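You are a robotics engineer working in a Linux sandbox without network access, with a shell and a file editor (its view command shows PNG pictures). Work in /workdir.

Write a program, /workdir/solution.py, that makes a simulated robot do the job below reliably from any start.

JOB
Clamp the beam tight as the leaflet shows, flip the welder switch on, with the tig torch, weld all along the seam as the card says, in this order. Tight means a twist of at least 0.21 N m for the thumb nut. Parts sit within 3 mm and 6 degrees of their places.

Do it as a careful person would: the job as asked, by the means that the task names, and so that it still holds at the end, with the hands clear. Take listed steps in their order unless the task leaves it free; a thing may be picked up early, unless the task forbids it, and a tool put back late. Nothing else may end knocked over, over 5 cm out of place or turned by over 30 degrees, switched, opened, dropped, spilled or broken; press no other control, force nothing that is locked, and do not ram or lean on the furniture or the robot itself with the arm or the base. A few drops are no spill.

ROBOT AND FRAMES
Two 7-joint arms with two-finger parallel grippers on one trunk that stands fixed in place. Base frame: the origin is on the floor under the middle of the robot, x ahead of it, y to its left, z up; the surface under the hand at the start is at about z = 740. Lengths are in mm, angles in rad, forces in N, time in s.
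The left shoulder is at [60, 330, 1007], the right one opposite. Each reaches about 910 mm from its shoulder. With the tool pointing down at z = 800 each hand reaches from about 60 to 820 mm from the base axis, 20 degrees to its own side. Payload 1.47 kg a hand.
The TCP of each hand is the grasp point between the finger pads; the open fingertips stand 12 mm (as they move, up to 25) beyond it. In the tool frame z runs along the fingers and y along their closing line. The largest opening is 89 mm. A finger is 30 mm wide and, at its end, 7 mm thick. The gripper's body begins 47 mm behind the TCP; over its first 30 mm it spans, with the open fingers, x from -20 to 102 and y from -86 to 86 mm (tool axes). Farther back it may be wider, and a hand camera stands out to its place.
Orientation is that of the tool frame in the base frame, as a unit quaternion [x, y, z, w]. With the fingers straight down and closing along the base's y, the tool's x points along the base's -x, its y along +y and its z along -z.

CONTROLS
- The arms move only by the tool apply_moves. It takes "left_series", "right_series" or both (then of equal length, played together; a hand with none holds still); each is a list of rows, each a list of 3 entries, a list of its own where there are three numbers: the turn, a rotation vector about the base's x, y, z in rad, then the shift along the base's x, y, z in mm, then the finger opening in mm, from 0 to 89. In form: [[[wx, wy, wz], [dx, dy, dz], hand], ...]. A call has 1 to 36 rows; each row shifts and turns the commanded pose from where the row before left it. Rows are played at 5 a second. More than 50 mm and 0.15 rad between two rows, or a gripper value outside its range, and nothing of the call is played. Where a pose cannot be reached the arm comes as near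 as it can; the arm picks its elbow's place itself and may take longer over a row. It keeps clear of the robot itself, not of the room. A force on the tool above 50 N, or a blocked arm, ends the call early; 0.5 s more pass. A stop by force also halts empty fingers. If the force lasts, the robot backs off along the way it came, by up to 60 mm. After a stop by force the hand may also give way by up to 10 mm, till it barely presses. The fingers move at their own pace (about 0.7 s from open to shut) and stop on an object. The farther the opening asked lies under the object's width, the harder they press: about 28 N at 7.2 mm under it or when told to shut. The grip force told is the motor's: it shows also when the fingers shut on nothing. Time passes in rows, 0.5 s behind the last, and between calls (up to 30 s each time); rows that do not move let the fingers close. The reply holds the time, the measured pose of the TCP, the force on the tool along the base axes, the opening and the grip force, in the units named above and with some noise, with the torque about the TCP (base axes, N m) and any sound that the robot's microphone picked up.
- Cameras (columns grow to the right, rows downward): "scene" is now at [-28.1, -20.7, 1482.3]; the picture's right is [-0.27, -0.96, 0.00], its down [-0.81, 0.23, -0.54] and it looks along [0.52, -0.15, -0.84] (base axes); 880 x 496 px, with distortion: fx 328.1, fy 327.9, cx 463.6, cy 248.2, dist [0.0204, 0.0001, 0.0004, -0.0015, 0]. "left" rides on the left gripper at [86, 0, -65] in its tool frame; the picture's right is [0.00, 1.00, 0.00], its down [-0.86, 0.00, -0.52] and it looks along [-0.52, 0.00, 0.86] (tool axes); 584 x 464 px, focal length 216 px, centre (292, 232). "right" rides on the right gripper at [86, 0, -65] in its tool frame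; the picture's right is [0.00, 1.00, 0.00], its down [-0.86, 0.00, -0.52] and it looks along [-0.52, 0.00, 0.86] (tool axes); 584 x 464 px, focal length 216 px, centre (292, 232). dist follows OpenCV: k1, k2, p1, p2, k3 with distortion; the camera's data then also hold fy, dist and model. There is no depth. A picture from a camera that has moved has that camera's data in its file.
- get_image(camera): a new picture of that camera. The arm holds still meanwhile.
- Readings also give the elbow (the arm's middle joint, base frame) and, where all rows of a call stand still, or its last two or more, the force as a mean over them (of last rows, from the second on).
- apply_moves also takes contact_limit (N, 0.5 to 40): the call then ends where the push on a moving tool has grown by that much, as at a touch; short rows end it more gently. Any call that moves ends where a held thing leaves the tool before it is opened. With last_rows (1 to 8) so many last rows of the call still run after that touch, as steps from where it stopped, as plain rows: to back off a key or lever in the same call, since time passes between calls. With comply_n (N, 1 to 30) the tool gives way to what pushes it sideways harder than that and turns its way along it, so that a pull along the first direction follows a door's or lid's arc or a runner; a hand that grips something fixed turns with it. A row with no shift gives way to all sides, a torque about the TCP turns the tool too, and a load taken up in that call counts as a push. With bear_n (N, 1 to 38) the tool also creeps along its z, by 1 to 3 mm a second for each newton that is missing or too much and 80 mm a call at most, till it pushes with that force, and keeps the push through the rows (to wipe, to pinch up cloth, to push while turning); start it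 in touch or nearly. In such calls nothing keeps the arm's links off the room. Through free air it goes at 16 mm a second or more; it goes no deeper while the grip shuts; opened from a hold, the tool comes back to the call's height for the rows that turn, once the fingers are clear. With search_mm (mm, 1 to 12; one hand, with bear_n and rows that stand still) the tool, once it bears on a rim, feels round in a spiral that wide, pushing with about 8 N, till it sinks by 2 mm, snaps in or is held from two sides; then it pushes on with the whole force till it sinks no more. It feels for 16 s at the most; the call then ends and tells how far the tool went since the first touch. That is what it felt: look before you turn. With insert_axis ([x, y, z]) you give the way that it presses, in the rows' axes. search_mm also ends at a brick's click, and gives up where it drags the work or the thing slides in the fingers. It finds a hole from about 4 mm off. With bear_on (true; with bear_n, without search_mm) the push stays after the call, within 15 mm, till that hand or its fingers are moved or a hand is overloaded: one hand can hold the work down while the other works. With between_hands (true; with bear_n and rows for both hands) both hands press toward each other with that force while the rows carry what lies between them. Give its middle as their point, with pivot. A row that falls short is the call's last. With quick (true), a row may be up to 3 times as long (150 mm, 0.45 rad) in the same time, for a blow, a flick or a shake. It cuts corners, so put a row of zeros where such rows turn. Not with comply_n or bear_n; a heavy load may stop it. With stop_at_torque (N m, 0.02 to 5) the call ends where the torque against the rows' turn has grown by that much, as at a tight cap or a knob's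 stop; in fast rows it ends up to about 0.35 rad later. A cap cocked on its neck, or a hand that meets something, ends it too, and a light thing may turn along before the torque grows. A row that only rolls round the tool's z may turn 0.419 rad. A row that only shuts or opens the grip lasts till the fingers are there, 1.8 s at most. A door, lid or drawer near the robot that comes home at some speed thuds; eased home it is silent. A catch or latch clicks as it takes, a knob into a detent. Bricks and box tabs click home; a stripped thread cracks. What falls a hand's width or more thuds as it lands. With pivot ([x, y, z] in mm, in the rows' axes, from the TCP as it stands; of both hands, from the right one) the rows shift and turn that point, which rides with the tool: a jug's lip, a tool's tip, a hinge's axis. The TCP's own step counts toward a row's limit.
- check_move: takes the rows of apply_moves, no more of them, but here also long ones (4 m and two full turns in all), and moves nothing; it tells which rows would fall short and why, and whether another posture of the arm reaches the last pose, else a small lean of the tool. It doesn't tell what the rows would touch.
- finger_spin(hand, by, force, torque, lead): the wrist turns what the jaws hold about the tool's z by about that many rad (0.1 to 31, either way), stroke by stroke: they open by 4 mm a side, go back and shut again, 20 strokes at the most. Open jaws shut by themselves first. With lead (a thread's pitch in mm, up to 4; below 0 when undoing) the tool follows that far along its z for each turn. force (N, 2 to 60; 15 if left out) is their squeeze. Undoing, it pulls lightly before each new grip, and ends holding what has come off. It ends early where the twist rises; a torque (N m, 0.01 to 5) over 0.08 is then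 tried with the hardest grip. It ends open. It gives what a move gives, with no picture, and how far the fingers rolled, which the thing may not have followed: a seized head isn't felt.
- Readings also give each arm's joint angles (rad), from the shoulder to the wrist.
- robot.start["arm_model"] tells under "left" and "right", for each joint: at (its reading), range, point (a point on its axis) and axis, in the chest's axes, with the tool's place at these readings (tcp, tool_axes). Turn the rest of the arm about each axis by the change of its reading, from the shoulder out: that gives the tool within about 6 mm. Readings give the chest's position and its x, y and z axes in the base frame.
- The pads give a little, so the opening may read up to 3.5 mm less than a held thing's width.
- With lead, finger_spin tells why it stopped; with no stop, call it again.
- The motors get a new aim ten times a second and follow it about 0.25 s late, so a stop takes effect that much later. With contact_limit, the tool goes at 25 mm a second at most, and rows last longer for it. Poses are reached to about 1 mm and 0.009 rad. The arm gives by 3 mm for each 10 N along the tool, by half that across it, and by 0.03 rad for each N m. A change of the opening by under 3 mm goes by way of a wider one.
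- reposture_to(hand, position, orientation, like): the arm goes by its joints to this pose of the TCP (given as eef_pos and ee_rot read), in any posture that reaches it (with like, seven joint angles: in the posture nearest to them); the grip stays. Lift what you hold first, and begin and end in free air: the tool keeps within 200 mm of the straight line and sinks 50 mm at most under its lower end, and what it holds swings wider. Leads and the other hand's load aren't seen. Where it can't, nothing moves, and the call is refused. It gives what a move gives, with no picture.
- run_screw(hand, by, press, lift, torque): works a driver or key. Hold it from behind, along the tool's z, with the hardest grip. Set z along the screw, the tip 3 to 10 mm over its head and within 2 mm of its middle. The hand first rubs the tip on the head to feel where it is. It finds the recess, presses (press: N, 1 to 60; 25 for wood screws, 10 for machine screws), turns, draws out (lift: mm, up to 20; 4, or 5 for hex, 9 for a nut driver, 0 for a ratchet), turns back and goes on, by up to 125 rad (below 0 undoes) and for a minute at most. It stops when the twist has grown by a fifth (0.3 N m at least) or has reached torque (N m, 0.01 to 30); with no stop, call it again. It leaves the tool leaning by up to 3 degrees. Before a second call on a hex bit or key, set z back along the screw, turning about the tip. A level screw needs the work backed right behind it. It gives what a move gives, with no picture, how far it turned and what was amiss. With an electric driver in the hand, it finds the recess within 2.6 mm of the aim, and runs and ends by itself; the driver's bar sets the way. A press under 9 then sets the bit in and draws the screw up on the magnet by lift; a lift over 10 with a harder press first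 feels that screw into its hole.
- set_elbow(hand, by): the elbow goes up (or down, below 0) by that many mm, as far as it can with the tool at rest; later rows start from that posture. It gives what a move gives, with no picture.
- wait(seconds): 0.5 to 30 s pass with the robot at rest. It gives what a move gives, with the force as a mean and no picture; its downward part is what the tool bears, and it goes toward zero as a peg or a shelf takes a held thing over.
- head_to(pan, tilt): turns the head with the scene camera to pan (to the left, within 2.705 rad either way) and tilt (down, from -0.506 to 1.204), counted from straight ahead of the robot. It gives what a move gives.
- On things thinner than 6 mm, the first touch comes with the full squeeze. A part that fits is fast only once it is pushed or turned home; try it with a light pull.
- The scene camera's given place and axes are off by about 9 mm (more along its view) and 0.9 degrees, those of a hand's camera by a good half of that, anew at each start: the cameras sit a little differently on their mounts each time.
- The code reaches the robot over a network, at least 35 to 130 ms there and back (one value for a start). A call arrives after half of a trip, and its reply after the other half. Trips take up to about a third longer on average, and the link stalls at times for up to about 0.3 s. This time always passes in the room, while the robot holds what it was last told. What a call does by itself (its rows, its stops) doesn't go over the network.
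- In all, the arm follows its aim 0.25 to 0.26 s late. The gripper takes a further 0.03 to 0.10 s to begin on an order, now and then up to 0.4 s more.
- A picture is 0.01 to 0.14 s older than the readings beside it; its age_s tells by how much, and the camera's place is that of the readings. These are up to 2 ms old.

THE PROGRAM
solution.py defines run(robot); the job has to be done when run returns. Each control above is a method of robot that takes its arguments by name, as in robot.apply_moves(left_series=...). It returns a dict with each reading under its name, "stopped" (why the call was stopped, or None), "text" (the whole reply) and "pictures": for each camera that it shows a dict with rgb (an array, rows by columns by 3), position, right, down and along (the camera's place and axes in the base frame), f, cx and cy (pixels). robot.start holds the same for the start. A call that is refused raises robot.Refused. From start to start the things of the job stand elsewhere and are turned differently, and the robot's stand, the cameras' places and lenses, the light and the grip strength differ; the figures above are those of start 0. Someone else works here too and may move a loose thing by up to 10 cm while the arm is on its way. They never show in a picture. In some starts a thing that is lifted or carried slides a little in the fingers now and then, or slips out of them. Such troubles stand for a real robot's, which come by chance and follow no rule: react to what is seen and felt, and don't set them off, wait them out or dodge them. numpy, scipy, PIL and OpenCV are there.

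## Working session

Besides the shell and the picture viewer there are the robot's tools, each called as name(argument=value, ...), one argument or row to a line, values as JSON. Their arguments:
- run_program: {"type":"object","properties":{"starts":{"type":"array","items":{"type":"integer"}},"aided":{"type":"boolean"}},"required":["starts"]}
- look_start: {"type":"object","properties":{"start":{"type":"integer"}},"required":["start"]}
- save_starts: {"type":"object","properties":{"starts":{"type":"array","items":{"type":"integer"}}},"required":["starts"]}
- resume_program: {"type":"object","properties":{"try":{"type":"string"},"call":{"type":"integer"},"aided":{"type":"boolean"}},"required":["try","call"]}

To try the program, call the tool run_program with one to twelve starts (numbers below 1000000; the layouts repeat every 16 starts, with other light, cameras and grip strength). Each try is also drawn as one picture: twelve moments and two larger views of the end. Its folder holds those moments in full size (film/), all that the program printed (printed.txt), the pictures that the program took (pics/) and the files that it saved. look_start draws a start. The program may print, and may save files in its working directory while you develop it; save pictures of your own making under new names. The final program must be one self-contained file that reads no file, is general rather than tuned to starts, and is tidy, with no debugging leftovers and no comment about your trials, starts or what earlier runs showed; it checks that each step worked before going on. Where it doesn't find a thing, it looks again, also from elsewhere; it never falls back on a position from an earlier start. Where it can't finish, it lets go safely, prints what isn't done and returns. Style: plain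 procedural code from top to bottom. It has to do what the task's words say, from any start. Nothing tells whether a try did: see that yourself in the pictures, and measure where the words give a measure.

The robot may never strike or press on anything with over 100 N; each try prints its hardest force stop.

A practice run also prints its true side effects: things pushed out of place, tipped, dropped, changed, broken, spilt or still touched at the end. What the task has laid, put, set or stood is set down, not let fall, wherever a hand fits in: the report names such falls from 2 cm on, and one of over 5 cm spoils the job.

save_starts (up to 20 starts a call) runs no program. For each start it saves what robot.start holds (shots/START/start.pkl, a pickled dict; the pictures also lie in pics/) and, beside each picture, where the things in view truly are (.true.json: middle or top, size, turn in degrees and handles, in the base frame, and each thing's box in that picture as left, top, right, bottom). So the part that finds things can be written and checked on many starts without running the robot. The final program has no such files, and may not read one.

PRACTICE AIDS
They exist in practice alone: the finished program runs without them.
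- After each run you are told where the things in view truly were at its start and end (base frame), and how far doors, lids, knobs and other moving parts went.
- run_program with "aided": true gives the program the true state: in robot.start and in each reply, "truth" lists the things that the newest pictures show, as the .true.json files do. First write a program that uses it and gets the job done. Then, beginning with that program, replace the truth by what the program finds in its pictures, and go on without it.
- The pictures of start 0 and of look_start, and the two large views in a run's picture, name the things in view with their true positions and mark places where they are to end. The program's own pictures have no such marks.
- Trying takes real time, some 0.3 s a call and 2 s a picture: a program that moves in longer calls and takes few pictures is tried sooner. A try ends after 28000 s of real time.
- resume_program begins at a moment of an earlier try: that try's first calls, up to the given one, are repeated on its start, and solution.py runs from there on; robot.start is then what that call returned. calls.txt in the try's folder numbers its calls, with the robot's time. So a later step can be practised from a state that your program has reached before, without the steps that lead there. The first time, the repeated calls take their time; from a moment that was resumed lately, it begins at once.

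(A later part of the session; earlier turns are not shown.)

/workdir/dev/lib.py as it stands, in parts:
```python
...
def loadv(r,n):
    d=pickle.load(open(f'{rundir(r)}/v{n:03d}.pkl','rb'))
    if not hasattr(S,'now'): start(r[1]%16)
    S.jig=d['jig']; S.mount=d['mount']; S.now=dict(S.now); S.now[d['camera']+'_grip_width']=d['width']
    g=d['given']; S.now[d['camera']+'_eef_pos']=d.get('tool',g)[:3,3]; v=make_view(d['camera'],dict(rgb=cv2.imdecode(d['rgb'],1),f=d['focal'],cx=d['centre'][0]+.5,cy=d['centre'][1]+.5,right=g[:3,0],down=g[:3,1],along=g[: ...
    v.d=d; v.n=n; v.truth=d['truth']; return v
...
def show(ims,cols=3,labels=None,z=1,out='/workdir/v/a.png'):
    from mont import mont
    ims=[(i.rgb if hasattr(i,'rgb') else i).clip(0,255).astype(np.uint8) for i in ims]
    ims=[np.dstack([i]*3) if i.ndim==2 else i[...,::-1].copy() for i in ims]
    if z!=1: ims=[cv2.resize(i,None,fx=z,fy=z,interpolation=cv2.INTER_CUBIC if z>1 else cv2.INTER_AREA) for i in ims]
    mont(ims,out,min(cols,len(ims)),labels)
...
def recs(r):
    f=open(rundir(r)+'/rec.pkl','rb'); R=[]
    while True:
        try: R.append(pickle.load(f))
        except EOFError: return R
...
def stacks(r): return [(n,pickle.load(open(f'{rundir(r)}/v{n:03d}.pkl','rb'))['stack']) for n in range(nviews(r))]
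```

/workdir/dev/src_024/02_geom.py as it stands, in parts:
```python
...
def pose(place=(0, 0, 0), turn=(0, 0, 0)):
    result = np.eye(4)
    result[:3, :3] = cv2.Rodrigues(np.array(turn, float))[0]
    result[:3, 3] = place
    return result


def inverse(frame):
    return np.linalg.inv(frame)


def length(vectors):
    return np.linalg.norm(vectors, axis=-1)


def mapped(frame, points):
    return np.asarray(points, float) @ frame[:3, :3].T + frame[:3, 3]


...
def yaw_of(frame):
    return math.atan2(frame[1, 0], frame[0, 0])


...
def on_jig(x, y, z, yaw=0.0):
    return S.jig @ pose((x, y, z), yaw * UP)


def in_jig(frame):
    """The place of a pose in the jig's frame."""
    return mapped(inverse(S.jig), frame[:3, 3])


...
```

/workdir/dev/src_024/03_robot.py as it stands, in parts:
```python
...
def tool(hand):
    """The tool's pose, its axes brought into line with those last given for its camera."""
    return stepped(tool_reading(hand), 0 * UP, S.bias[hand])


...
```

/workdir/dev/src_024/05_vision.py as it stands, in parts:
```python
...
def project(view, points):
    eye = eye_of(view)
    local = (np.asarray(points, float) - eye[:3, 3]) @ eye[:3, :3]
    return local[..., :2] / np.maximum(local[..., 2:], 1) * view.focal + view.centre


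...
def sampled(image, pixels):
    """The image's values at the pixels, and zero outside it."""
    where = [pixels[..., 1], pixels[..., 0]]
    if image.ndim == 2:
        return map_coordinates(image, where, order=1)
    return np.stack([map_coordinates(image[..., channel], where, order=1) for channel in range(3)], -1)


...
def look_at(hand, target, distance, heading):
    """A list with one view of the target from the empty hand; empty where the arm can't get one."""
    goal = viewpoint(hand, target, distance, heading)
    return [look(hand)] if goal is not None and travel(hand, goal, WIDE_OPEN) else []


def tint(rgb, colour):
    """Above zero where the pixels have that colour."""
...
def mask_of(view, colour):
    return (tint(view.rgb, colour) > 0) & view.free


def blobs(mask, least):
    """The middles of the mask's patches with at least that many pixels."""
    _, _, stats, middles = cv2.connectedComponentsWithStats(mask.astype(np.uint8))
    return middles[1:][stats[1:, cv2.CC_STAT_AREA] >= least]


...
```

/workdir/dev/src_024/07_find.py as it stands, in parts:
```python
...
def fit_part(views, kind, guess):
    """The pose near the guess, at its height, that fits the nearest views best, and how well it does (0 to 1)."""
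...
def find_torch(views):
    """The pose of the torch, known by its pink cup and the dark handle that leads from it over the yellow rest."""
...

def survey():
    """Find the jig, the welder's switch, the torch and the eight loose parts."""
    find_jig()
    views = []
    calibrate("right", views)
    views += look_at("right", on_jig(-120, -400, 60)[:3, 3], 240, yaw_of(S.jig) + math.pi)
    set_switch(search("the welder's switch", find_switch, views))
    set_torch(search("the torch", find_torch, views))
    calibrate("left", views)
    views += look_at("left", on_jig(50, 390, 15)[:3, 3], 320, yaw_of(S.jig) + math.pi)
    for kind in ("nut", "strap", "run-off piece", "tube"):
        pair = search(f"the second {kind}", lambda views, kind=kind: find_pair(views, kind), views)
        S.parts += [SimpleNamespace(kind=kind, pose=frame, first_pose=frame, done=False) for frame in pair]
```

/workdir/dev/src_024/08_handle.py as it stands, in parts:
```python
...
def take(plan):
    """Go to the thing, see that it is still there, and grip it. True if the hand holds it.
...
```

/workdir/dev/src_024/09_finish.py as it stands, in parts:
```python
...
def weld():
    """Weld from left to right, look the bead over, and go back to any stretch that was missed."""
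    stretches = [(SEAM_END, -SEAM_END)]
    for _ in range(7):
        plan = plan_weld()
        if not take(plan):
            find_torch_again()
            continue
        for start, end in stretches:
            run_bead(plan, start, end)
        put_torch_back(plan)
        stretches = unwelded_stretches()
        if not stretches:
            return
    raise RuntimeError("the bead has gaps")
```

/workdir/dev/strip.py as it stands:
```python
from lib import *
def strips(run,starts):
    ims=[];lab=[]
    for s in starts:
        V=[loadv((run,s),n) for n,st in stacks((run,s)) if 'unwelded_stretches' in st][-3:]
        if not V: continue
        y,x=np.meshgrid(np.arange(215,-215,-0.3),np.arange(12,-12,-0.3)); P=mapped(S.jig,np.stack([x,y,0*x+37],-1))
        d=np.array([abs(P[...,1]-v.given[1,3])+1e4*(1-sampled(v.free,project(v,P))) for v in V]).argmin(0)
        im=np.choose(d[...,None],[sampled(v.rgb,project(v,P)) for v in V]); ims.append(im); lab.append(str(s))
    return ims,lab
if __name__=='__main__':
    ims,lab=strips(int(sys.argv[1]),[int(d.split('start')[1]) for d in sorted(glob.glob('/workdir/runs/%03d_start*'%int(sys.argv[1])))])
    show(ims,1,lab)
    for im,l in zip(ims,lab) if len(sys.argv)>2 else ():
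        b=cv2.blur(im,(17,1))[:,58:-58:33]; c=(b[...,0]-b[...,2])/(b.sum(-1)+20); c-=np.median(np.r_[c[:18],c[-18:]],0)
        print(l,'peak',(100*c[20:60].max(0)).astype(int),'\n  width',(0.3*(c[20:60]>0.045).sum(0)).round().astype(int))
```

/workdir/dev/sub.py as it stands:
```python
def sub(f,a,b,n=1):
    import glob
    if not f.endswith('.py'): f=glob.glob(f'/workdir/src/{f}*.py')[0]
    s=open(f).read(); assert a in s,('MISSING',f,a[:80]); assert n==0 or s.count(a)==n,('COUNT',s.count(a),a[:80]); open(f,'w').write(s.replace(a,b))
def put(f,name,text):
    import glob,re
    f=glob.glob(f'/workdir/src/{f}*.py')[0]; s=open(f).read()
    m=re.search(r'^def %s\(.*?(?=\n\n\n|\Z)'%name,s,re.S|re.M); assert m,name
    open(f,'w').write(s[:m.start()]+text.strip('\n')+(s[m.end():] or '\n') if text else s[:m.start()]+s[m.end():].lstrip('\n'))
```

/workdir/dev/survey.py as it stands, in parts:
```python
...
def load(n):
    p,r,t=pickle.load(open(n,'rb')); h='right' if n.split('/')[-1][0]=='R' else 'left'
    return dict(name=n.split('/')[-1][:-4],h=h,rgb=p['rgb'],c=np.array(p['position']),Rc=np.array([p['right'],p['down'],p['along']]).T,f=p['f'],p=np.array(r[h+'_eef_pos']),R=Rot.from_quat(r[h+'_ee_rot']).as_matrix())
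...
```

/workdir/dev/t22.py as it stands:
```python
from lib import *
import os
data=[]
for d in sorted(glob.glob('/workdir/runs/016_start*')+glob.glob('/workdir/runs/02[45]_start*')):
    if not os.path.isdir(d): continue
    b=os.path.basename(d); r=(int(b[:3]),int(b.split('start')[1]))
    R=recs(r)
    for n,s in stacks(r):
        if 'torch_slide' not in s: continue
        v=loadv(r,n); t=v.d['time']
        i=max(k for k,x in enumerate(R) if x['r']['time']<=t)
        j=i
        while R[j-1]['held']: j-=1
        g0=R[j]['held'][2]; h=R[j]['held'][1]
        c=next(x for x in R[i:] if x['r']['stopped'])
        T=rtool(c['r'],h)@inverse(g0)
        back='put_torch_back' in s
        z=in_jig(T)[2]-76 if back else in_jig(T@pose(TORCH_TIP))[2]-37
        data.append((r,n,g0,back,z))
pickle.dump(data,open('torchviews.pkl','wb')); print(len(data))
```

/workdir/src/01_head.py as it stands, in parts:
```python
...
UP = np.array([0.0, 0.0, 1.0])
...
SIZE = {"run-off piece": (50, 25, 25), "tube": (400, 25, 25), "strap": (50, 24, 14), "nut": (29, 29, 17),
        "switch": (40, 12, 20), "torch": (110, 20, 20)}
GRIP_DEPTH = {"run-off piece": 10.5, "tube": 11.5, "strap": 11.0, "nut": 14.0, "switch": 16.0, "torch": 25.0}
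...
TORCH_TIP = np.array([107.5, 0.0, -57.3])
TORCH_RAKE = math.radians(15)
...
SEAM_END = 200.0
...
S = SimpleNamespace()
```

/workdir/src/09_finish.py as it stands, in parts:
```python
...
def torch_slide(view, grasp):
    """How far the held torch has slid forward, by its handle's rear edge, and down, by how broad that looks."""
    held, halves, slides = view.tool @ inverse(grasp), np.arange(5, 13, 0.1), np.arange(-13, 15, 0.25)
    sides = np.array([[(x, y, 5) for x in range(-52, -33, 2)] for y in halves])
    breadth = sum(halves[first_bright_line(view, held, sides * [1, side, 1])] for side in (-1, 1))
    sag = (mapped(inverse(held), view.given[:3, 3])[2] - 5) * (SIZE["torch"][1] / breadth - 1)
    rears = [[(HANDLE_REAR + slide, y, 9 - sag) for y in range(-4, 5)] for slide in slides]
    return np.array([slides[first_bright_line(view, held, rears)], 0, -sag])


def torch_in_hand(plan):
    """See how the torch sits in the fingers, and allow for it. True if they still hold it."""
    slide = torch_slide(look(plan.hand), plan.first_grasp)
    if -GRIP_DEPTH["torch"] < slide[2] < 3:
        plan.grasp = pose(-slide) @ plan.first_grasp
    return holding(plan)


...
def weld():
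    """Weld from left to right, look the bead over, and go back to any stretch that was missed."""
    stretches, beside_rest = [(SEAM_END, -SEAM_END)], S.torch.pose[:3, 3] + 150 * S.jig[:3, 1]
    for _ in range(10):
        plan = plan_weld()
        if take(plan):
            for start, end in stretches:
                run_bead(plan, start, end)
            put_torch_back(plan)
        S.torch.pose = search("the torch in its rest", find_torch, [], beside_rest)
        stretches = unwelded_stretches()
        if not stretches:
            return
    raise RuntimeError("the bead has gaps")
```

run_program(
  starts=[221,337,111,214,347,220,339,335],
)

```text
start 221: the program ran to its end; ended at 737 s after 402 calls; force stops 0; side effects: none; picture: runs/026_start221/film.png
truly, at the start (base frame, mm): long box tube middle [317.0, -187.0, 752.0], turned -89.0 degrees; run-off piece middle [368.0, 173.0, 752.0], turned 177.0 degrees; clamp strap middle [380.0, 372.0, 747.0], turned 68.0 degrees; long box tube middle [390.0, -164.0, 752.0], turned -90.0 degrees; run-off piece middle [589.0, 253.0, 752.0], turned -67.0 degrees; clamp strap middle [648.0, -22.0, 747.0], turned 12.0 degrees; thumb nut middle [601.0, 324.0, 748.0], turned 131.0 degrees; thumb nut middle [486.0, 372.0, 748.0], turned -53.0 degrees; welder switch middle [450.0, -560.0, 791.0], turned to 0.0 degrees (shut 0.0, open 90.0); tig torch middle [424.0, -445.0, 804.0], turned 0.0 degrees; beam jig middle [515.0, -120.0, 772.0], turned -90.0 degrees
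truly, at the end (base frame, mm): long box tube middle [502.0, -119.0, 764.0], turned -90.0 degrees; run-off piece middle [515.0, -333.0, 764.0], turned 180.0 degrees; clamp strap middle [474.0, -120.0, 784.0], turned 90.0 degrees; long box tube middle [528.0, -119.0, 764.0], turned -90.0 degrees; run-off piece middle [516.0, 94.0, 764.0], turned 0.0 degrees; clamp strap middle [557.0, -120.0, 784.0], turned 90.0 degrees; thumb nut middle [557.0, -120.0, 799.0], turned 103.0 degrees; thumb nut middle [473.0, -120.0, 799.0], turned -84.0 degrees; welder switch middle [450.0, -560.0, 791.0], turned to 90.0 degrees (shut 0.0, open 90.0); tig torch middle [424.0, -444.0, 804.0], turned 0.0 degrees; beam jig middle [515.0, -120.0, 772.0], turned -90.0 degrees; lock cap middle [355.0, 740.0, 748.0], turned -90.0 degrees; brass bush middle [420.0, 780.0, 747.0], turned -90.0 degrees
truly, parts that move: welder switch turns from 0 (shut) to 90 (open) degrees: 0 at the start, 0 to 90 on the way, 90 at the end
The beam is clamped tight, the welder is on and the seam is welded.
END robot time 736.5 calls 402 views 49 real 1078 wall 23:50:17

start 337: the program ran to its end; ended at 671 s after 360 calls; force stops 0; side effects: none; picture: runs/026_start337/film.png
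truly, at the start (base frame, mm): long box tube middle [273.0, 175.0, 752.0], turned -91.0 degrees; run-off piece middle [352.0, 465.0, 752.0], turned -64.0 degrees; clamp strap middle [344.0, 576.0, 747.0], turned -122.0 degrees; long box tube middle [331.0, 206.0, 752.0], turned -87.0 degrees; run-off piece middle [308.0, 691.0, 752.0], turned 109.0 degrees; clamp strap middle [582.0, 717.0, 747.0], turned -119.0 degrees; thumb nut middle [457.0, 540.0, 748.0], turned -122.0 degrees; thumb nut middle [618.0, 469.0, 748.0], turned 167.0 degrees; welder switch middle [400.0, -210.0, 791.0], turned to 0.0 degrees (shut 0.0, open 90.0); tig torch middle [374.0, -95.0, 804.0], turned 0.0 degrees; beam jig middle [465.0, 230.0, 772.0], turned -90.0 degrees
truly, at the end (base frame, mm): long box tube middle [453.0, 231.0, 764.0], turned -90.0 degrees; run-off piece middle [465.0, 16.0, 764.0], turned 0.0 degrees; clamp strap middle [507.0, 230.0, 784.0], turned -90.0 degrees; long box tube middle [478.0, 231.0, 764.0], turned -90.0 degrees; run-off piece middle [466.0, 444.0, 764.0], turned 180.0 degrees; clamp strap middle [423.0, 230.0, 784.0], turned -90.0 degrees; thumb nut middle [423.0, 230.0, 799.0], turned -153.0 degrees; thumb nut middle [507.0, 230.0, 799.0], turned 119.0 degrees; welder switch middle [400.0, -210.0, 791.0], turned to 90.0 degrees (shut 0.0, open 90.0); tig torch middle [375.0, -96.0, 804.0], turned 0.0 degrees; beam jig middle [465.0, 230.0, 772.0], turned -90.0 degrees
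truly, parts that move: welder switch turns from 0 (shut) to 90 (open) degrees: 0 at the start, 0 to 90 on the way, 90 at the end
The beam is clamped tight, the welder is on and the seam is welded.
END robot time 670.6 calls 360 views 45 real 992 wall 23:48:52

start 111: the program ran to its end; ended at 760 s after 401 calls; force stops 0; side effects: none; picture: runs/026_start111/film.png
truly, at the start (base frame, mm): long box tube middle [296.0, -89.0, 752.0], turned -92.0 degrees; run-off piece middle [579.0, 263.0, 752.0], turned -125.0 degrees; clamp strap middle [635.0, 359.0, 747.0], turned 59.0 degrees; long box tube middle [376.0, -84.0, 752.0], turned -92.0 degrees; run-off piece middle [312.0, 221.0, 752.0], turned 124.0 degrees; clamp strap middle [640.0, -55.0, 747.0], turned -138.0 degrees; thumb nut middle [435.0, 252.0, 748.0], turned 88.0 degrees; thumb nut middle [337.0, 299.0, 748.0], turned -87.0 degrees; welder switch middle [450.0, -560.0, 791.0], turned to 0.0 degrees (shut 0.0, open 90.0); tig torch middle [424.0, -445.0, 804.0], turned 0.0 degrees; beam jig middle [515.0, -120.0, 772.0], turned -90.0 degrees
truly, at the end (base frame, mm): long box tube middle [503.0, -119.0, 764.0], turned -90.0 degrees; run-off piece middle [515.0, 94.0, 764.0], turned -180.0 degrees; clamp strap middle [473.0, -119.0, 784.0], turned 90.0 degrees; long box tube middle [528.0, -119.0, 764.0], turned -90.0 degrees; run-off piece middle [515.0, -333.0, 764.0], turned -180.0 degrees; clamp strap middle [556.0, -120.0, 784.0], turned -90.0 degrees; thumb nut middle [557.0, -120.0, 799.0], turned 56.0 degrees; thumb nut middle [473.0, -120.0, 799.0], turned -135.0 degrees; welder switch middle [450.0, -560.0, 791.0], turned to 90.0 degrees (shut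 0.0, open 90.0); tig torch middle [424.0, -446.0, 804.0], turned 0.0 degrees; beam jig middle [515.0, -120.0, 772.0], turned -90.0 degrees; lock cap middle [355.0, 740.0, 748.0], turned -90.0 degrees; brass bush middle [420.0, 780.0, 747.0], turned -90.0 degrees
truly, parts that move: welder switch turns from 0 (shut) to 90 (open) degrees: 0 at the start, 0 to 90 on the way, 90 at the end
The beam is clamped tight, the welder is on and the seam is welded.
END robot time 759.5 calls 401 views 47 real 1096 wall 23:51:18

start 214: the program ran to its end; ended at 683 s after 358 calls; force stops 0; side effects: none; picture: runs/026_start214/film.png
truly, at the start (base frame, mm): long box tube middle [271.0, -44.0, 752.0], turned -96.0 degrees; run-off piece middle [541.0, 369.0, 752.0], turned -83.0 degrees; clamp strap middle [368.0, 301.0, 747.0], turned 137.0 degrees; long box tube middle [344.0, -2.0, 752.0], turned -93.0 degrees; run-off piece middle [345.0, 442.0, 752.0], turned 108.0 degrees; clamp strap middle [538.0, 294.0, 747.0], turned -39.0 degrees; thumb nut middle [344.0, 365.0, 748.0], turned -80.0 degrees; thumb nut middle [443.0, 377.0, 748.0], turned 73.0 degrees; welder switch middle [400.0, -460.0, 791.0], turned to 0.0 degrees (shut 0.0, open 90.0); tig torch middle [374.0, -345.0, 804.0], turned 0.0 degrees; beam jig middle [465.0, -20.0, 772.0], turned -90.0 degrees
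truly, at the end (base frame, mm): long box tube middle [452.0, -19.0, 764.0], turned -90.0 degrees; run-off piece middle [466.0, -233.0, 764.0], turned -180.0 degrees; clamp strap middle [423.0, -20.0, 784.0], turned 90.0 degrees; long box tube middle [478.0, -19.0, 764.0], turned -90.0 degrees; run-off piece middle [465.0, 194.0, 764.0], turned -180.0 degrees; clamp strap middle [507.0, -20.0, 784.0], turned -90.0 degrees; thumb nut middle [423.0, -20.0, 799.0], turned -112.0 degrees; thumb nut middle [507.0, -20.0, 799.0], turned 43.0 degrees; welder switch middle [400.0, -460.0, 791.0], turned to 90.0 degrees (shut 0.0, open 90.0); tig torch middle [374.0, -346.0, 804.0], turned 0.0 degrees; beam jig middle [465.0, -20.0, 772.0], turned -90.0 degrees; brass bush middle [370.0, 880.0, 747.0], turned -90.0 degrees; end plate middle [450.0, 845.0, 766.0], turned 0.0 degrees
truly, parts that move: welder switch turns from 0 (shut) to 90 (open) degrees: 0 at the start, 0 to 90 on the way, 90 at the end
The beam is clamped tight, the welder is on and the seam is welded.
END robot time 682.6 calls 358 views 43 real 970 wall 23:49:13

start 347: the program ran to its end; ended at 656 s after 349 calls; force stops 0; side effects: none; picture: runs/026_start347/film.png
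truly, at the start (base frame, mm): long box tube middle [702.0, 121.0, 752.0], turned 90.0 degrees; run-off piece middle [375.0, 178.0, 752.0], turned 78.0 degrees; clamp strap middle [366.0, 405.0, 747.0], turned 90.0 degrees; long box tube middle [437.0, 144.0, 752.0], turned -93.0 degrees; run-off piece middle [396.0, 513.0, 752.0], turned 120.0 degrees; clamp strap middle [474.0, 478.0, 747.0], turned 76.0 degrees; thumb nut middle [467.0, 575.0, 748.0], turned -47.0 degrees; thumb nut middle [590.0, 436.0, 748.0], turned 117.0 degrees; welder switch middle [500.0, -310.0, 791.0], turned to 0.0 degrees (shut 0.0, open 90.0); tig torch middle [474.0, -195.0, 804.0], turned 0.0 degrees; beam jig middle [565.0, 130.0, 772.0], turned -90.0 degrees; tig lead middle [724.0, -226.0, 755.0]
truly, at the end (base frame, mm): long box tube middle [578.0, 131.0, 764.0], turned 90.0 degrees; run-off piece middle [566.0, -84.0, 764.0], turned 0.0 degrees; clamp strap middle [524.0, 130.0, 784.0], turned 90.0 degrees; long box tube middle [553.0, 131.0, 764.0], turned -90.0 degrees; run-off piece middle [565.0, 344.0, 764.0], turned 180.0 degrees; clamp strap middle [607.0, 129.0, 784.0], turned 90.0 degrees; thumb nut middle [523.0, 130.0, 799.0], turned -78.0 degrees; thumb nut middle [607.0, 130.0, 799.0], turned 87.0 degrees; welder switch middle [500.0, -310.0, 791.0], turned to 90.0 degrees (shut 0.0, open 90.0); tig torch middle [472.0, -195.0, 804.0], turned 0.0 degrees; beam jig middle [565.0, 130.0, 772.0], turned -90.0 degrees
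truly, parts that move: welder switch turns from 0 (shut) to 90 (open) degrees: 0 at the start, 0 to 90 on the way, 90 at the end
The beam is clamped tight, the welder is on and the seam is welded.
END robot time 655.9 calls 349 views 40 real 941 wall 23:48:42

start 220: the program ran to its end; ended at 994 s after 528 calls; force stops 0; side effects: none; picture: runs/026_start220/film.png
truly, at the start (base frame, mm): long box tube middle [588.0, -12.0, 752.0], turned 88.0 degrees; run-off piece middle [877.0, 198.0, 752.0], turned -51.0 degrees; clamp strap middle [698.0, 326.0, 747.0], turned -79.0 degrees; long box tube middle [648.0, 27.0, 752.0], turned -89.0 degrees; run-off piece middle [563.0, 380.0, 752.0], turned 138.0 degrees; clamp strap middle [580.0, 233.0, 747.0], turned -136.0 degrees; thumb nut middle [770.0, 317.0, 748.0], turned 113.0 degrees; thumb nut middle [616.0, 483.0, 748.0], turned 53.0 degrees; welder switch middle [700.0, -410.0, 791.0], turned to 0.0 degrees (shut 0.0, open 90.0); tig torch middle [674.0, -295.0, 804.0], turned 0.0 degrees; beam jig middle [765.0, 30.0, 772.0], turned -90.0 degrees
truly, at the end (base frame, mm): long box tube middle [753.0, 31.0, 764.0], turned 90.0 degrees; run-off piece middle [765.0, 244.0, 764.0], turned 0.0 degrees; clamp strap middle [723.0, 30.0, 784.0], turned -90.0 degrees; long box tube middle [778.0, 31.0, 764.0], turned -90.0 degrees; run-off piece middle [766.0, -183.0, 764.0], turned 0.0 degrees; clamp strap middle [808.0, 31.0, 784.0], turned 90.0 degrees; thumb nut middle [807.0, 30.0, 799.0], turned 110.0 degrees; thumb nut middle [723.0, 30.0, 799.0], turned 22.0 degrees; welder switch middle [700.0, -410.0, 791.0], turned to 90.0 degrees (shut 0.0, open 90.0); tig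 torch middle [675.0, -295.0, 804.0], turned 0.0 degrees; beam jig middle [765.0, 30.0, 772.0], turned -90.0 degrees
truly, parts that move: welder switch turns from 0 (shut) to 90 (open) degrees: 0 at the start, 0 to 90 on the way, 90 at the end
The beam is clamped tight, the welder is on and the seam is welded.
END robot time 993.5 calls 528 views 42 real 1427 wall 23:56:07

start 339: the program ran to its end; ended at 723 s after 390 calls; force stops 0; side effects: none; picture: runs/026_start339/film.png
truly, at the start (base frame, mm): long box tube middle [445.0, 58.0, 752.0], turned 89.0 degrees; run-off piece middle [672.0, 522.0, 752.0], turned 73.0 degrees; clamp strap middle [608.0, 450.0, 747.0], turned -126.0 degrees; long box tube middle [533.0, 73.0, 752.0], turned -83.0 degrees; run-off piece middle [539.0, 313.0, 752.0], turned 162.0 degrees; clamp strap middle [476.0, 566.0, 747.0], turned -144.0 degrees; thumb nut middle [470.0, 379.0, 748.0], turned 7.0 degrees; thumb nut middle [564.0, 535.0, 748.0], turned 113.0 degrees; welder switch middle [600.0, -310.0, 791.0], turned to 0.0 degrees (shut 0.0, open 90.0); tig torch middle [574.0, -195.0, 804.0], turned 0.0 degrees; beam jig middle [665.0, 130.0, 772.0], turned -90.0 degrees
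truly, at the end (base frame, mm): long box tube middle [653.0, 131.0, 764.0], turned 90.0 degrees; run-off piece middle [665.0, 344.0, 764.0], turned 0.0 degrees; clamp strap middle [706.0, 130.0, 784.0], turned -90.0 degrees; long box tube middle [678.0, 131.0, 764.0], turned -90.0 degrees; run-off piece middle [666.0, -83.0, 764.0], turned 0.0 degrees; clamp strap middle [623.0, 130.0, 784.0], turned -90.0 degrees; thumb nut middle [707.0, 130.0, 799.0], turned -48.0 degrees; thumb nut middle [623.0, 130.0, 799.0], turned 82.0 degrees; welder switch middle [600.0, -310.0, 791.0], turned to 90.0 degrees (shut 0.0, open 90.0); tig torch middle [573.0, -195.0, 804.0], turned 0.0 degrees; beam jig middle [665.0, 130.0, 772.0], turned -90.0 degrees
truly, parts that move: welder switch turns from 0 (shut) to 90 (open) degrees: 0 at the start, 0 to 90 on the way, 90 at the end
The beam is clamped tight, the welder is on and the seam is welded.
END robot time 723.3 calls 390 views 45 real 1095 wall 23:50:35

start 335: the program ran to its end; ended at 680 s after 353 calls; force stops 0; side effects: none; picture: runs/026_start335/film.png
truly, at the start (base frame, mm): long box tube middle [296.0, -89.0, 752.0], turned -92.0 degrees; run-off piece middle [579.0, 263.0, 752.0], turned -125.0 degrees; clamp strap middle [635.0, 359.0, 747.0], turned 59.0 degrees; long box tube middle [376.0, -84.0, 752.0], turned -92.0 degrees; run-off piece middle [312.0, 221.0, 752.0], turned 124.0 degrees; clamp strap middle [640.0, -55.0, 747.0], turned -138.0 degrees; thumb nut middle [435.0, 252.0, 748.0], turned 88.0 degrees; thumb nut middle [337.0, 299.0, 748.0], turned -87.0 degrees; welder switch middle [450.0, -560.0, 791.0], turned to 0.0 degrees (shut 0.0, open 90.0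); tig torch middle [424.0, -445.0, 804.0], turned 0.0 degrees; beam jig middle [515.0, -120.0, 772.0], turned -90.0 degrees
truly, at the end (base frame, mm): long box tube middle [503.0, -120.0, 764.0], turned -90.0 degrees; run-off piece middle [515.0, 94.0, 764.0], turned -180.0 degrees; clamp strap middle [473.0, -120.0, 784.0], turned 90.0 degrees; long box tube middle [528.0, -119.0, 764.0], turned -90.0 degrees; run-off piece middle [516.0, -333.0, 764.0], turned -180.0 degrees; clamp strap middle [558.0, -120.0, 784.0], turned -90.0 degrees; thumb nut middle [557.0, -120.0, 799.0], turned 56.0 degrees; thumb nut middle [473.0, -120.0, 799.0], turned -119.0 degrees; welder switch middle [450.0, -560.0, 791.0], turned to 90.0 degrees (shut 0.0, open 90.0); tig torch middle [424.0, -445.0, 804.0], turned 0.0 degrees; beam jig middle [515.0, -120.0, 772.0], turned -90.0 degrees; lock cap middle [355.0, 740.0, 748.0], turned -90.0 degrees; brass bush middle [420.0, 780.0, 747.0], turned -90.0 degrees
truly, parts that move: welder switch turns from 0 (shut) to 90 (open) degrees: 0 at the start, 0 to 90 on the way, 90 at the end
The beam is clamped tight, the welder is on and the seam is welded.
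END robot time 680.0 calls 353 views 40 real 965 wall 23:49:05
```

```bash
cd /workdir; cat > dev/tw <<'E'
#!/bin/bash
cd /workdir; for d in runs/$1_start*/; do echo -n "${d##*start} "; awk '/plan_weld/{f=1} f' $d/log.txt | grep -E "torch_slide|CONTACT|stopped|find_torch|unwelded|take" | sed -E 's/.*torch_slide.*-> *\[ *([-0-9.]+) +0\. +([-0-9]+\.[0-9]?)[0-9 ]*\].*/s\1,\2/; s/.* at \[ *([-0-9.]+) +([-0-9.]+) +([-0-9.]+) *\].*/z\3/; s/.*find_torch.*-> */F/; s/ 76.0\|/|/; s/ -?0.0 -?0.0>/>/; s/.*unwelded_stretches -> /U/; s/.*take.*-> /T/; s/\.00//g' | tr '\n' ' '; echo; done
E
chmod +x dev/tw; dev/tw 026; cd dev; python3 strip.py 26
```

```text
111/ TTrue  s0.5,-0.3 s0.25,-0.3 z102.4 s0.25,-0.3 s0.5,-2.9 z88.9 F<-75.6 -326.1|-179.9>  U[]  
214/ TTrue  s-1.5,-1.0 s-2.75,0.6 z103.5 s-2.,-0.7 s-1.5,-0.7 z86.6 F<-77.0 -325.6|-179.9>  U[]  
220/ TTrue  s-1.25,0.5 s-1.,0.2 z98. s-0.75,-0.2 s-1.25,0.5 z88.2 F<-74.5 -325.0|-179.8>  U[]  
221/ TTrue  s-0.75,0.3 s-1.,-0.3 z101.8 s-1.,-0. s-0.5,-0. z86.2 F<-75.7 -324.7|-180.0>  U[]  
335/ TTrue  s-1.25,-0.7 s-1.5,-1.0 z102.2 s-1.5,-0.7 s-1.25,-1.0 z85.9 F<-76.0 -325.0|179.9>  U[]  
337/ TTrue  s-0.5,-0.7 s-0.75,-0.3 z103.7 s-0.5,-0.7 s0.25,-6.5 z91.9 FNone  FNone  FNone  FNone  FNone  F<-75.9 -326.1|-180.0>  U[]  
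339/ TTrue  s-7.5,5.8 s-4.5,3.6 z99.9 s-1.25,1.3 s-1.25,1.3 z89.5 F<-77.2 -326.1|-180.0>  U[]  
347/ TTrue  s-2.25,0.9 s-2.25,1.1 z94.7 s-4.,-4.4 s-2.25,-6.2 z96.5 F<-77.4 -324.7|179.8>  U[]  
```

View /workdir/v/a.png

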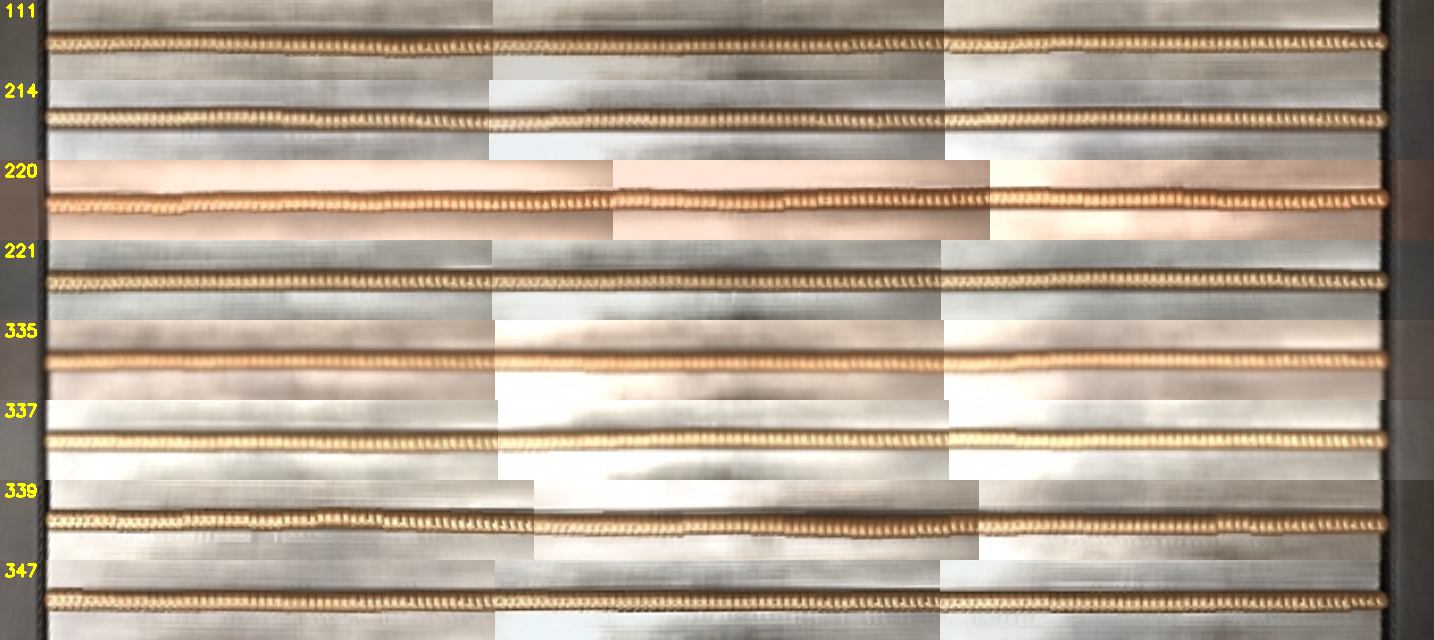

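```bash
cd /workdir/dev; cat > t21.py <<'E'
from lib import *
ims=[];L=[]
for r in [(26,339),(26,347),(26,214)]:
    g=[x['held'][2] for x in recs(r) if x['held'] and x['held'][0]=='torch'][0]
    for n in [n for n,s in stacks(r) if 'torch_slide' in s or 'run_bead' in s or 'put_torch_back' in s][:4 if r[1]==339 else 3 if r[1]==347 else 2]:
        v=loadv(r,n); im=cv2.resize(255*(v.rgb[60:464,242:342]/255)**0.6,None,fx=2,fy=2)
        held=v.tool@inverse(g)
        for p in project(v,mapped(held,[(x,y,5) for x in range(-52,-33,2) for y in (-10,10)]+[(-56,y,9) for y in range(-4,5,2)])):
            cv2.circle(im,tuple(((p-[242,60]+.5)*2).astype(int).tolist()),1,(255,0,0),-1)
        ims.append(im); L.append(f'{r[1]} {n}'); print(r,n,torch_slide(v,g))
show(ims,len(ims),L)
E
python3 t21.py
```

```text
(26, 339) 37 [-7.5   0.    5.84]
(26, 339) 38 [-4.5   0.    3.66]
(26, 339) 39 [-1.25  0.    1.36]
(26, 339) 40 [-1.25  0.    1.36]
(26, 347) 32 [-2.25  0.    0.98]
(26, 347) 33 [-2.25  0.    1.17]
(26, 347) 34 [-4.    0.   -4.47]
(26, 214) 35 [-1.5   0.   -1.06]
(26, 214) 36 [-2.75  0.    0.69]
```

View /workdir/v/a.png

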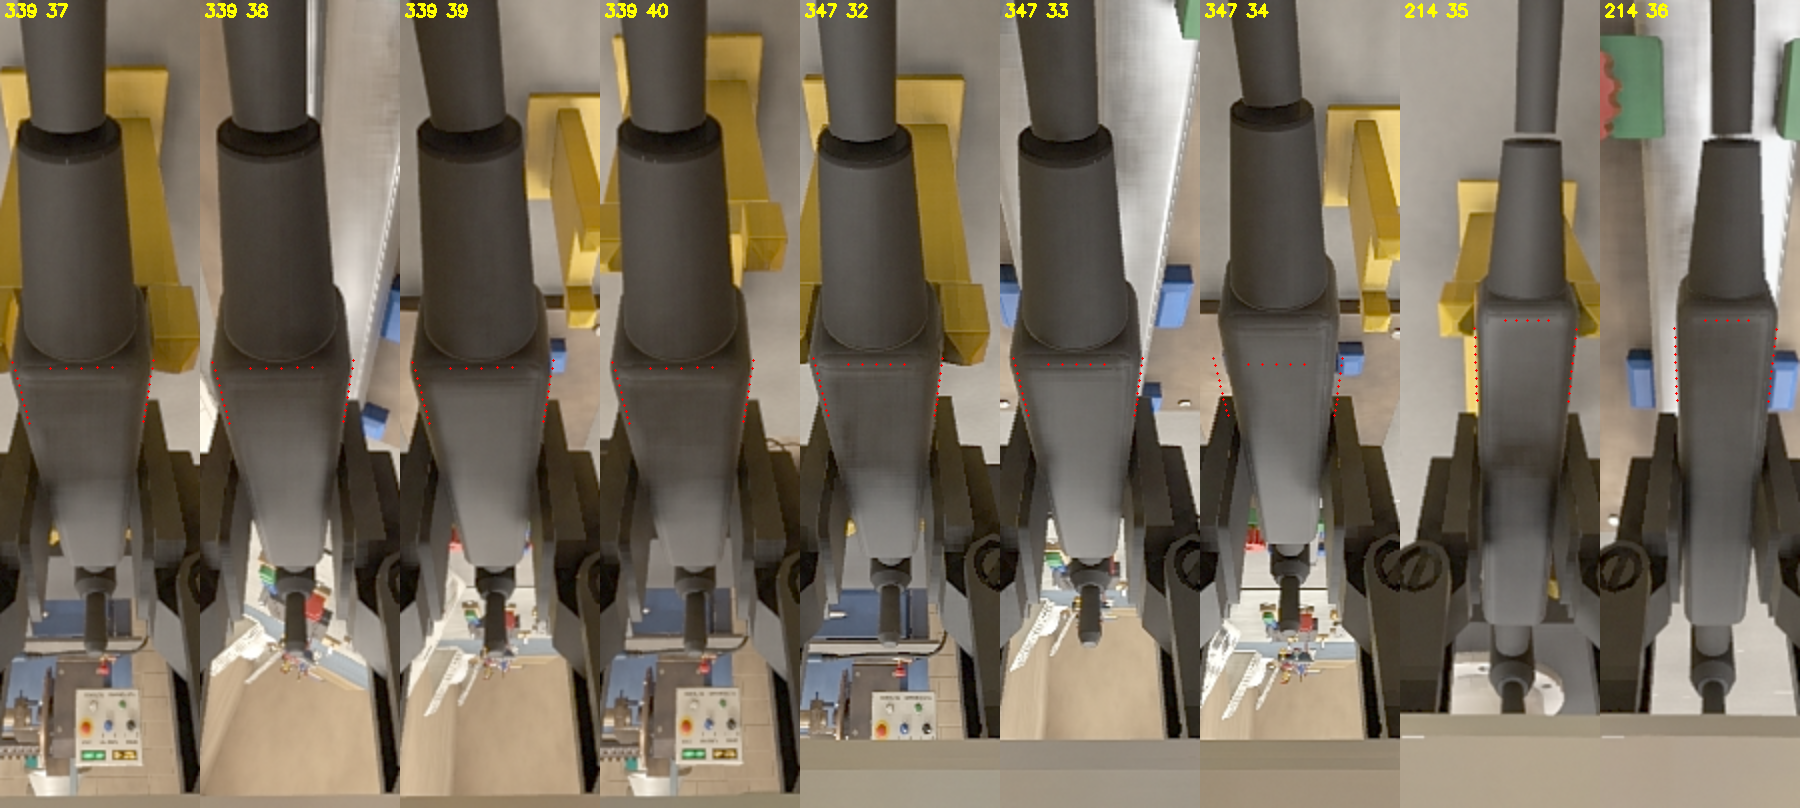

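```bash
cd /workdir/dev; cat > e31.py <<'E'
from sub import *
sub('09','for x in range(-52, -33, 2)] for y in halves','for x in range(-52, -41)] for y in halves')
sub('09','''* (SIZE["torch"][1] / breadth - 1)''','''* max(0, SIZE["torch"][1] / breadth - 1)''')
sub('09','''    if -GRIP_DEPTH["torch"] < slide[2] < 3:''','''    if length(slide) < GRIP_DEPTH["torch"]:''')
sub('09','''    stretches, beside_rest = [(SEAM_END, -SEAM_END)], S.torch.pose[:3, 3] + 150 * S.jig[:3, 1]
''','''    stretches = [(SEAM_END, -SEAM_END)]
''')
sub('09','find_torch, [], beside_rest)','find_torch, look_at_welder(), S.torch.pose[:3, 3])')
sub('07','''def survey():''','''def look_at_welder():
    return look_at("right", on_jig(-120, -400, 60)[:3, 3], 240, yaw_of(S.jig) + math.pi)


def survey():''')
sub('07','''    views += look_at("right", on_jig(-120, -400, 60)[:3, 3], 240, yaw_of(S.jig) + math.pi)
''','''    views += look_at_welder()
''')
E
python3 e31.py; sed -i "s#02\[45\]_start#02[456]_start#; s/if 'torch_slide' not in s: continue/if not ('torch_slide' in s or r[0]>25 and ('run_bead' in s or 'put_torch_back' in s)): continue/" t22.py; python3 t22.py
cat > t23.py <<'E'
from lib import *
A=[]
for r,n,g,back,z in pickle.load(open('torchviews.pkl','rb')):
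    if r[0]==25 and r[1] in (221,337) and n>44: continue
    v=loadv(r,n); s,_,sag=torch_slide(v,g); p=np.degrees(np.arcsin(g[0,2])); e=-sag-z-(0 if back else 2.2)
    A.append((r[0]>25,round(p),s,e))
    if abs(s)>2.2 or abs(e)>2.5: print(r,n,p.round(),back,s,round(-sag,1),round(e,1))
A=np.array(A)
for new in (0,1):
    for p in (0,10,20):
        B=A[(A[:,0]==new)&(A[:,1]==p)]; print(new,p,len(B),np.median(B[:,2:],0),B[:,2:].std(0))
E
python3 t23.py; grep -h -E "find_torch |carry .*76\.0" ../runs/026_start*/log.txt | cut -c1-110 | head -30
```

```text
138
(16, 111) 49 0.0 False 10.5 4.4 4.9
(16, 111) 50 0.0 True 10.25 5.3 0.6
(24, 214) 42 0.0 False 3.0 3.2 -0.2
(24, 214) 43 0.0 True 2.5 3.2 0.3
(24, 214) 49 0.0 False 5.0 1.2 0.6
(24, 214) 50 0.0 True 4.75 0.8 0.5
(25, 222) 45 0.0 False 0.0 2.3 2.6
(25, 337) 44 0.0 False 1.0 0.4 -3.7
(26, 111) 41 0.0 True 0.25 0.4 -2.6
(26, 337) 34 0.0 True -0.75 0.0 -6.0
0 0 63 [0.25 0.45] [2.1  1.05]
0 10 10 [1.   0.18] [0.36 0.43]
0 20 10 [ 0.75 -0.51] [0.75 0.71]
1 0 20 [-0.88 -0.18] [0.76 1.51]
1 10 4 [-0.88 -0.5 ] [0.12 0.45]
1 20 8 [ 0.   -0.03] [1.11 0.38]
  35.7  find_torch [V3 V4 V5 V6 V7 V8 V9] -> <-75.6 -324.6 76.0|-179.9 0.0 0.0> 
 735.9   carry {right 0.05} <-78.4 -325.1 76.0|180.0 0.0 0.0> -> True 
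 746.2  find_torch [V43] -> <-75.6 -326.1 76.0|-179.9 0.0 0.0> 
  37.3  find_torch [V3 V4 V5 V6 V7 V8 V9] -> <-77.9 -324.7 76.0|-180.0 0.0 0.0> 
 657.6   carry {right 0.14} <-79.2 -325.0 76.0|-179.9 0.0 0.0> -> True 
 668.7  find_torch [V39] -> <-77.0 -325.6 76.0|-179.9 0.0 0.0> 
  43.6  find_torch [V3 V4 V5 V6 V7 V8 V9] -> <-77.4 -324.7 76.0|-180.0 0.0 0.0> (cpu 1.6)
 966.9   carry {right 4.03} <-76.7 -324.9 76.0|-179.9 0.0 0.0> -> True 
 978.7  find_torch [V38] -> <-74.5 -325.0 76.0|-179.8 0.0 0.0> 
  35.9  find_torch [V3 V4 V5 V6 V7 V8 V9] -> <-77.6 -324.8 76.0|-180.0 0.0 0.0> 
 711.1   carry {right 0.05} <-78.0 -325.1 76.0|-180.0 0.0 0.0> -> True 
 723.9  find_torch [V45] -> <-75.7 -324.7 76.0|-180.0 0.0 0.0> 
  36.9  find_torch [V3 V4 V5 V6 V7 V8 V9] -> <-77.4 -324.6 76.0|-180.0 0.0 0.0> 
 655.1   carry {right 0.05} <-78.6 -324.9 76.0|180.0 0.0 0.0> -> True 
 666.0  find_torch [V36] -> <-76.0 -325.0 76.0|179.9 0.0 0.0> 
  37.6  find_torch [V3 V4 V5 V6 V7 V8 V9] -> <-76.7 -324.9 76.0|179.9 0.0 0.0> 
 616.6   carry {left 0.05} <-77.9 -325.0 76.0|-180.0 0.0 0.0> -> True 
 627.8  find_torch [V36] -> None 
 632.1  find_torch [V36 V37] -> None 
 638.0  find_torch [V36 V37 V38] -> None 
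 643.1  find_torch [V36 V37 V38 V39] -> None 
 649.9  find_torch [V36 V37 V38 V39 V40] -> None 
 656.4  find_torch [V36 V37 V38 V39 V40 V41] -> <-75.9 -326.1 76.0|-180.0 0.0 0.0> 
  38.6  find_torch [V3 V4 V5 V6 V7 V8 V9] -> <-76.2 -324.8 76.0|-180.0 0.0 0.0> 
 689.9   carry {right 2.07} <-77.6 -325.0 76.0|179.8 0.0 0.0> -> True 
 701.1  find_torch [V41] -> <-77.2 -326.1 76.0|-180.0 0.0 0.0> 
  37.0  find_torch [V3 V4 V5 V6 V7 V8 V9] -> <-77.0 -324.9 76.0|179.9 0.0 0.0> 
 621.7   carry {right 1.11} <-77.4 -324.8 76.0|179.5 0.0 0.0> -> True 
 632.3  find_torch [V36] -> <-77.4 -324.7 76.0|179.8 0.0 0.0> 
```

```bash
cd /workdir/dev; cat > t26.py <<'E'
from lib import *
r=(26,337); V=[loadv(r,n) for n in (36,37,38,41)]
cup = mapped(pose(TORCH_TIP, (0, -TORCH_RAKE, 0)), 17 * UP)
T=on_jig(-77,-325.5,76,np.pi)
for v in V:
    p=project(v,mapped(T,[cup])); print(v.n,v.camera,p,sampled(v.rgb,p),tint(sampled(v.rgb,p),'pink'),sampled(v.free,p),fit_part([v],'torch',T)[1], [b for b in blobs(mask_of(v,'pink'),10) if length(b-p[0])<15])
show(V,4,z=.8)
E
python3 t26.py
```

```text
36 left [[377.83 221.33]] [[167.25 110.73  92.35]] [0.04] [1] 0.8490566037735849 [array([376.91, 220.91])]
37 left [[405.32  -2.05]] [[0. 0. 0.]] [-0.06] [0] 0.0 [array([403.59,   2.86])]
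38 left [[672.03 295.24]] [[0. 0. 0.]] [-0.06] [0] 0.0 []
41 left [[470.58 321.51]] [[152.47  96.52  84.23]] [0.06] [1] 0.7560975609756098 [array([472.42, 323.64])]
```

View /workdir/v/a.png

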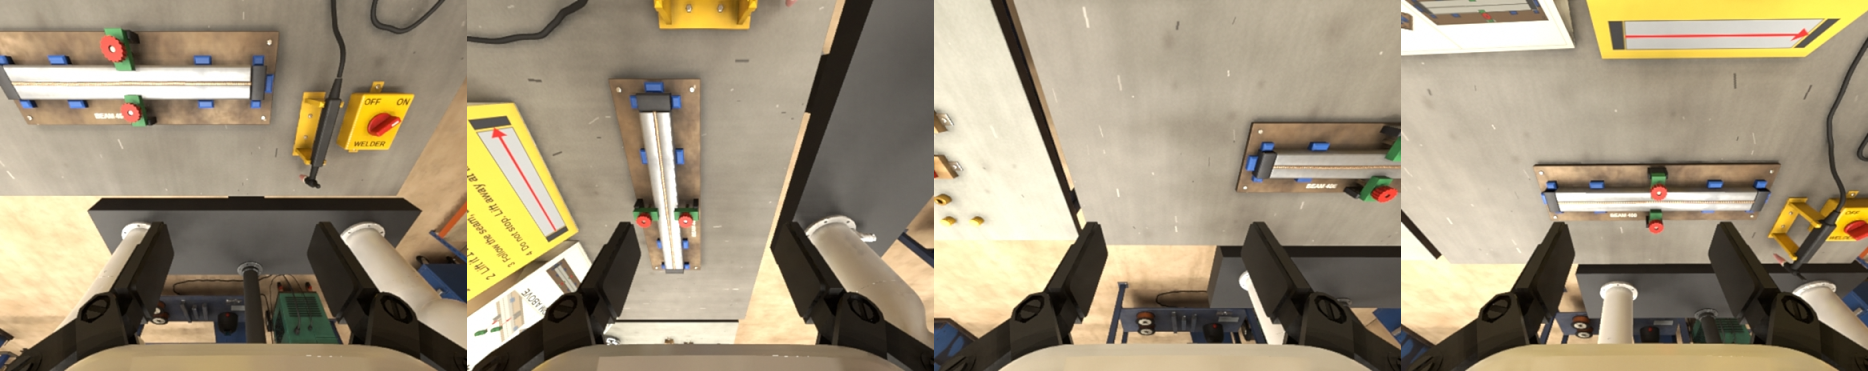

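```bash
cd /workdir/dev; cat > t27.py <<'E'
from lib import *
import os,re
for d in sorted(glob.glob('/workdir/runs/016_start*')+glob.glob('/workdir/runs/02[45]_start*')):
    if not os.path.isdir(d): continue
    b=os.path.basename(d); r=(int(b[:3]),int(b.split('start')[1]))
    l=[l for l in open(d+'/log.txt') if 'find_torch ' in l][0]
    n=int(re.findall(r'V(\d+)',l)[-1]); v=loadv(r,n); loadv(r,n+8); f=find_torch([v])
    print(r[1],n,None if f is None else in_jig(f)[:2].round(1),end='; ')
E
python3 t27.py
```

```text
100 9 None; 101 9 None; 102 9 None; 103 9 [ -76.5 -324.8]; 104 9 None; 105 9 None; 106 9 None; 107 9 [ -76.7 -324.8]; 108 9 [ -76.6 -324.6]; 109 9 None; 110 9 None; 111 9 None; 208 9 None; 209 9 None; 210 9 [ -76.5 -324.6]; 211 9 [ -76.  -324.8]; 212 9 None; 213 9 [ -76.4 -324.9]; 214 9 None; 215 9 None; 216 9 None; 217 9 None; 218 9 None; 219 9 None; 220 9 [ -76.5 -324.7]; 221 9 [ -76.4 -324.6]; 222 9 None; 223 9 None; 332 9 None; 333 9 [ -76.6 -324.7]; 334 9 None; 335 9 None; 337 9 [ -75.7 -325. ]; 339 9 [ -76.8 -324.8]; 344 9 None; 347 9 [ -76.1 -324.7]; 
```

```bash
cd /workdir/dev; cat > t27.py <<'E'
from lib import *
import os,re
fm=lambda f:None if f is None else in_jig(f)[:2].round(1)
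for d in sorted(glob.glob('/workdir/runs/016_start*')+glob.glob('/workdir/runs/02[45]_start*')):
    if not os.path.isdir(d): continue
    b=os.path.basename(d); r=(int(b[:3]),int(b.split('start')[1]))
    n=[n for n,s in stacks(r) if 'unwelded_stretches' in s][0]
    V=[loadv(r,k) for k in range(n-1,n+3)]
    T=on_jig(-77,-325,76,np.pi); cup = mapped(T@pose(TORCH_TIP, (0, -TORCH_RAKE, 0)), 17 * UP)
    sz=[]
    for v in V[1:]:
        _,_,st,m=cv2.connectedComponentsWithStats(mask_of(v,'pink').astype(np.uint8)); k=length(m[1:]-project(v,cup))<20
        sz.append(int(st[1:,4][k].max()) if k.any() else 0)
    print(r[1],sz,fm(find_torch(V[1:])),fm(find_torch(V)))
E
python3 t27.py
```

```text
100 [44, 350, 0] None None
101 [224, 361, 0] None None
102 [214, 329, 0] None None
103 [234, 373, 0] None None
104 [94, 364, 0] None None
105 [233, 351, 0] None None
106 [216, 367, 0] None None
107 [260, 383, 0] None None
108 [273, 0, 0] None None
109 [0, 158, 0] None None
110 [168, 262, 0] None None
111 [140, 362, 0] [ -81.  -323.9] [ -79.6 -324.3]
208 [3, 306, 0] None None
209 [20, 309, 0] None None
210 [252, 402, 0] None None
211 [37, 0, 0] None None
212 [249, 400, 0] None None
213 [65, 366, 0] None None
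214 [177, 360, 0] None None
215 [11, 307, 0] None None
216 [209, 342, 0] [ -80. -324.] None
217 [213, 381, 0] None None
218 [165, 381, 0] None None
219 [241, 329, 0] None None
220 [63, 0, 0] None None
221 [0, 0, 0] None None
222 [103, 314, 0] [ -79.4 -323.7] [ -78.1 -323.7]
223 [185, 344, 0] None [ -80.1 -324.8]
332 [62, 0, 0] [ -75.8 -324.4] [ -75.8 -324.4]
333 [54, 377, 0] None None
334 [229, 107, 0] None None
335 [58, 368, 0] None None
337 [15, 370, 0] None None
339 [94, 0, 0] None None
344 [21, 325, 0] None None
347 [146, 361, 0] None None
```

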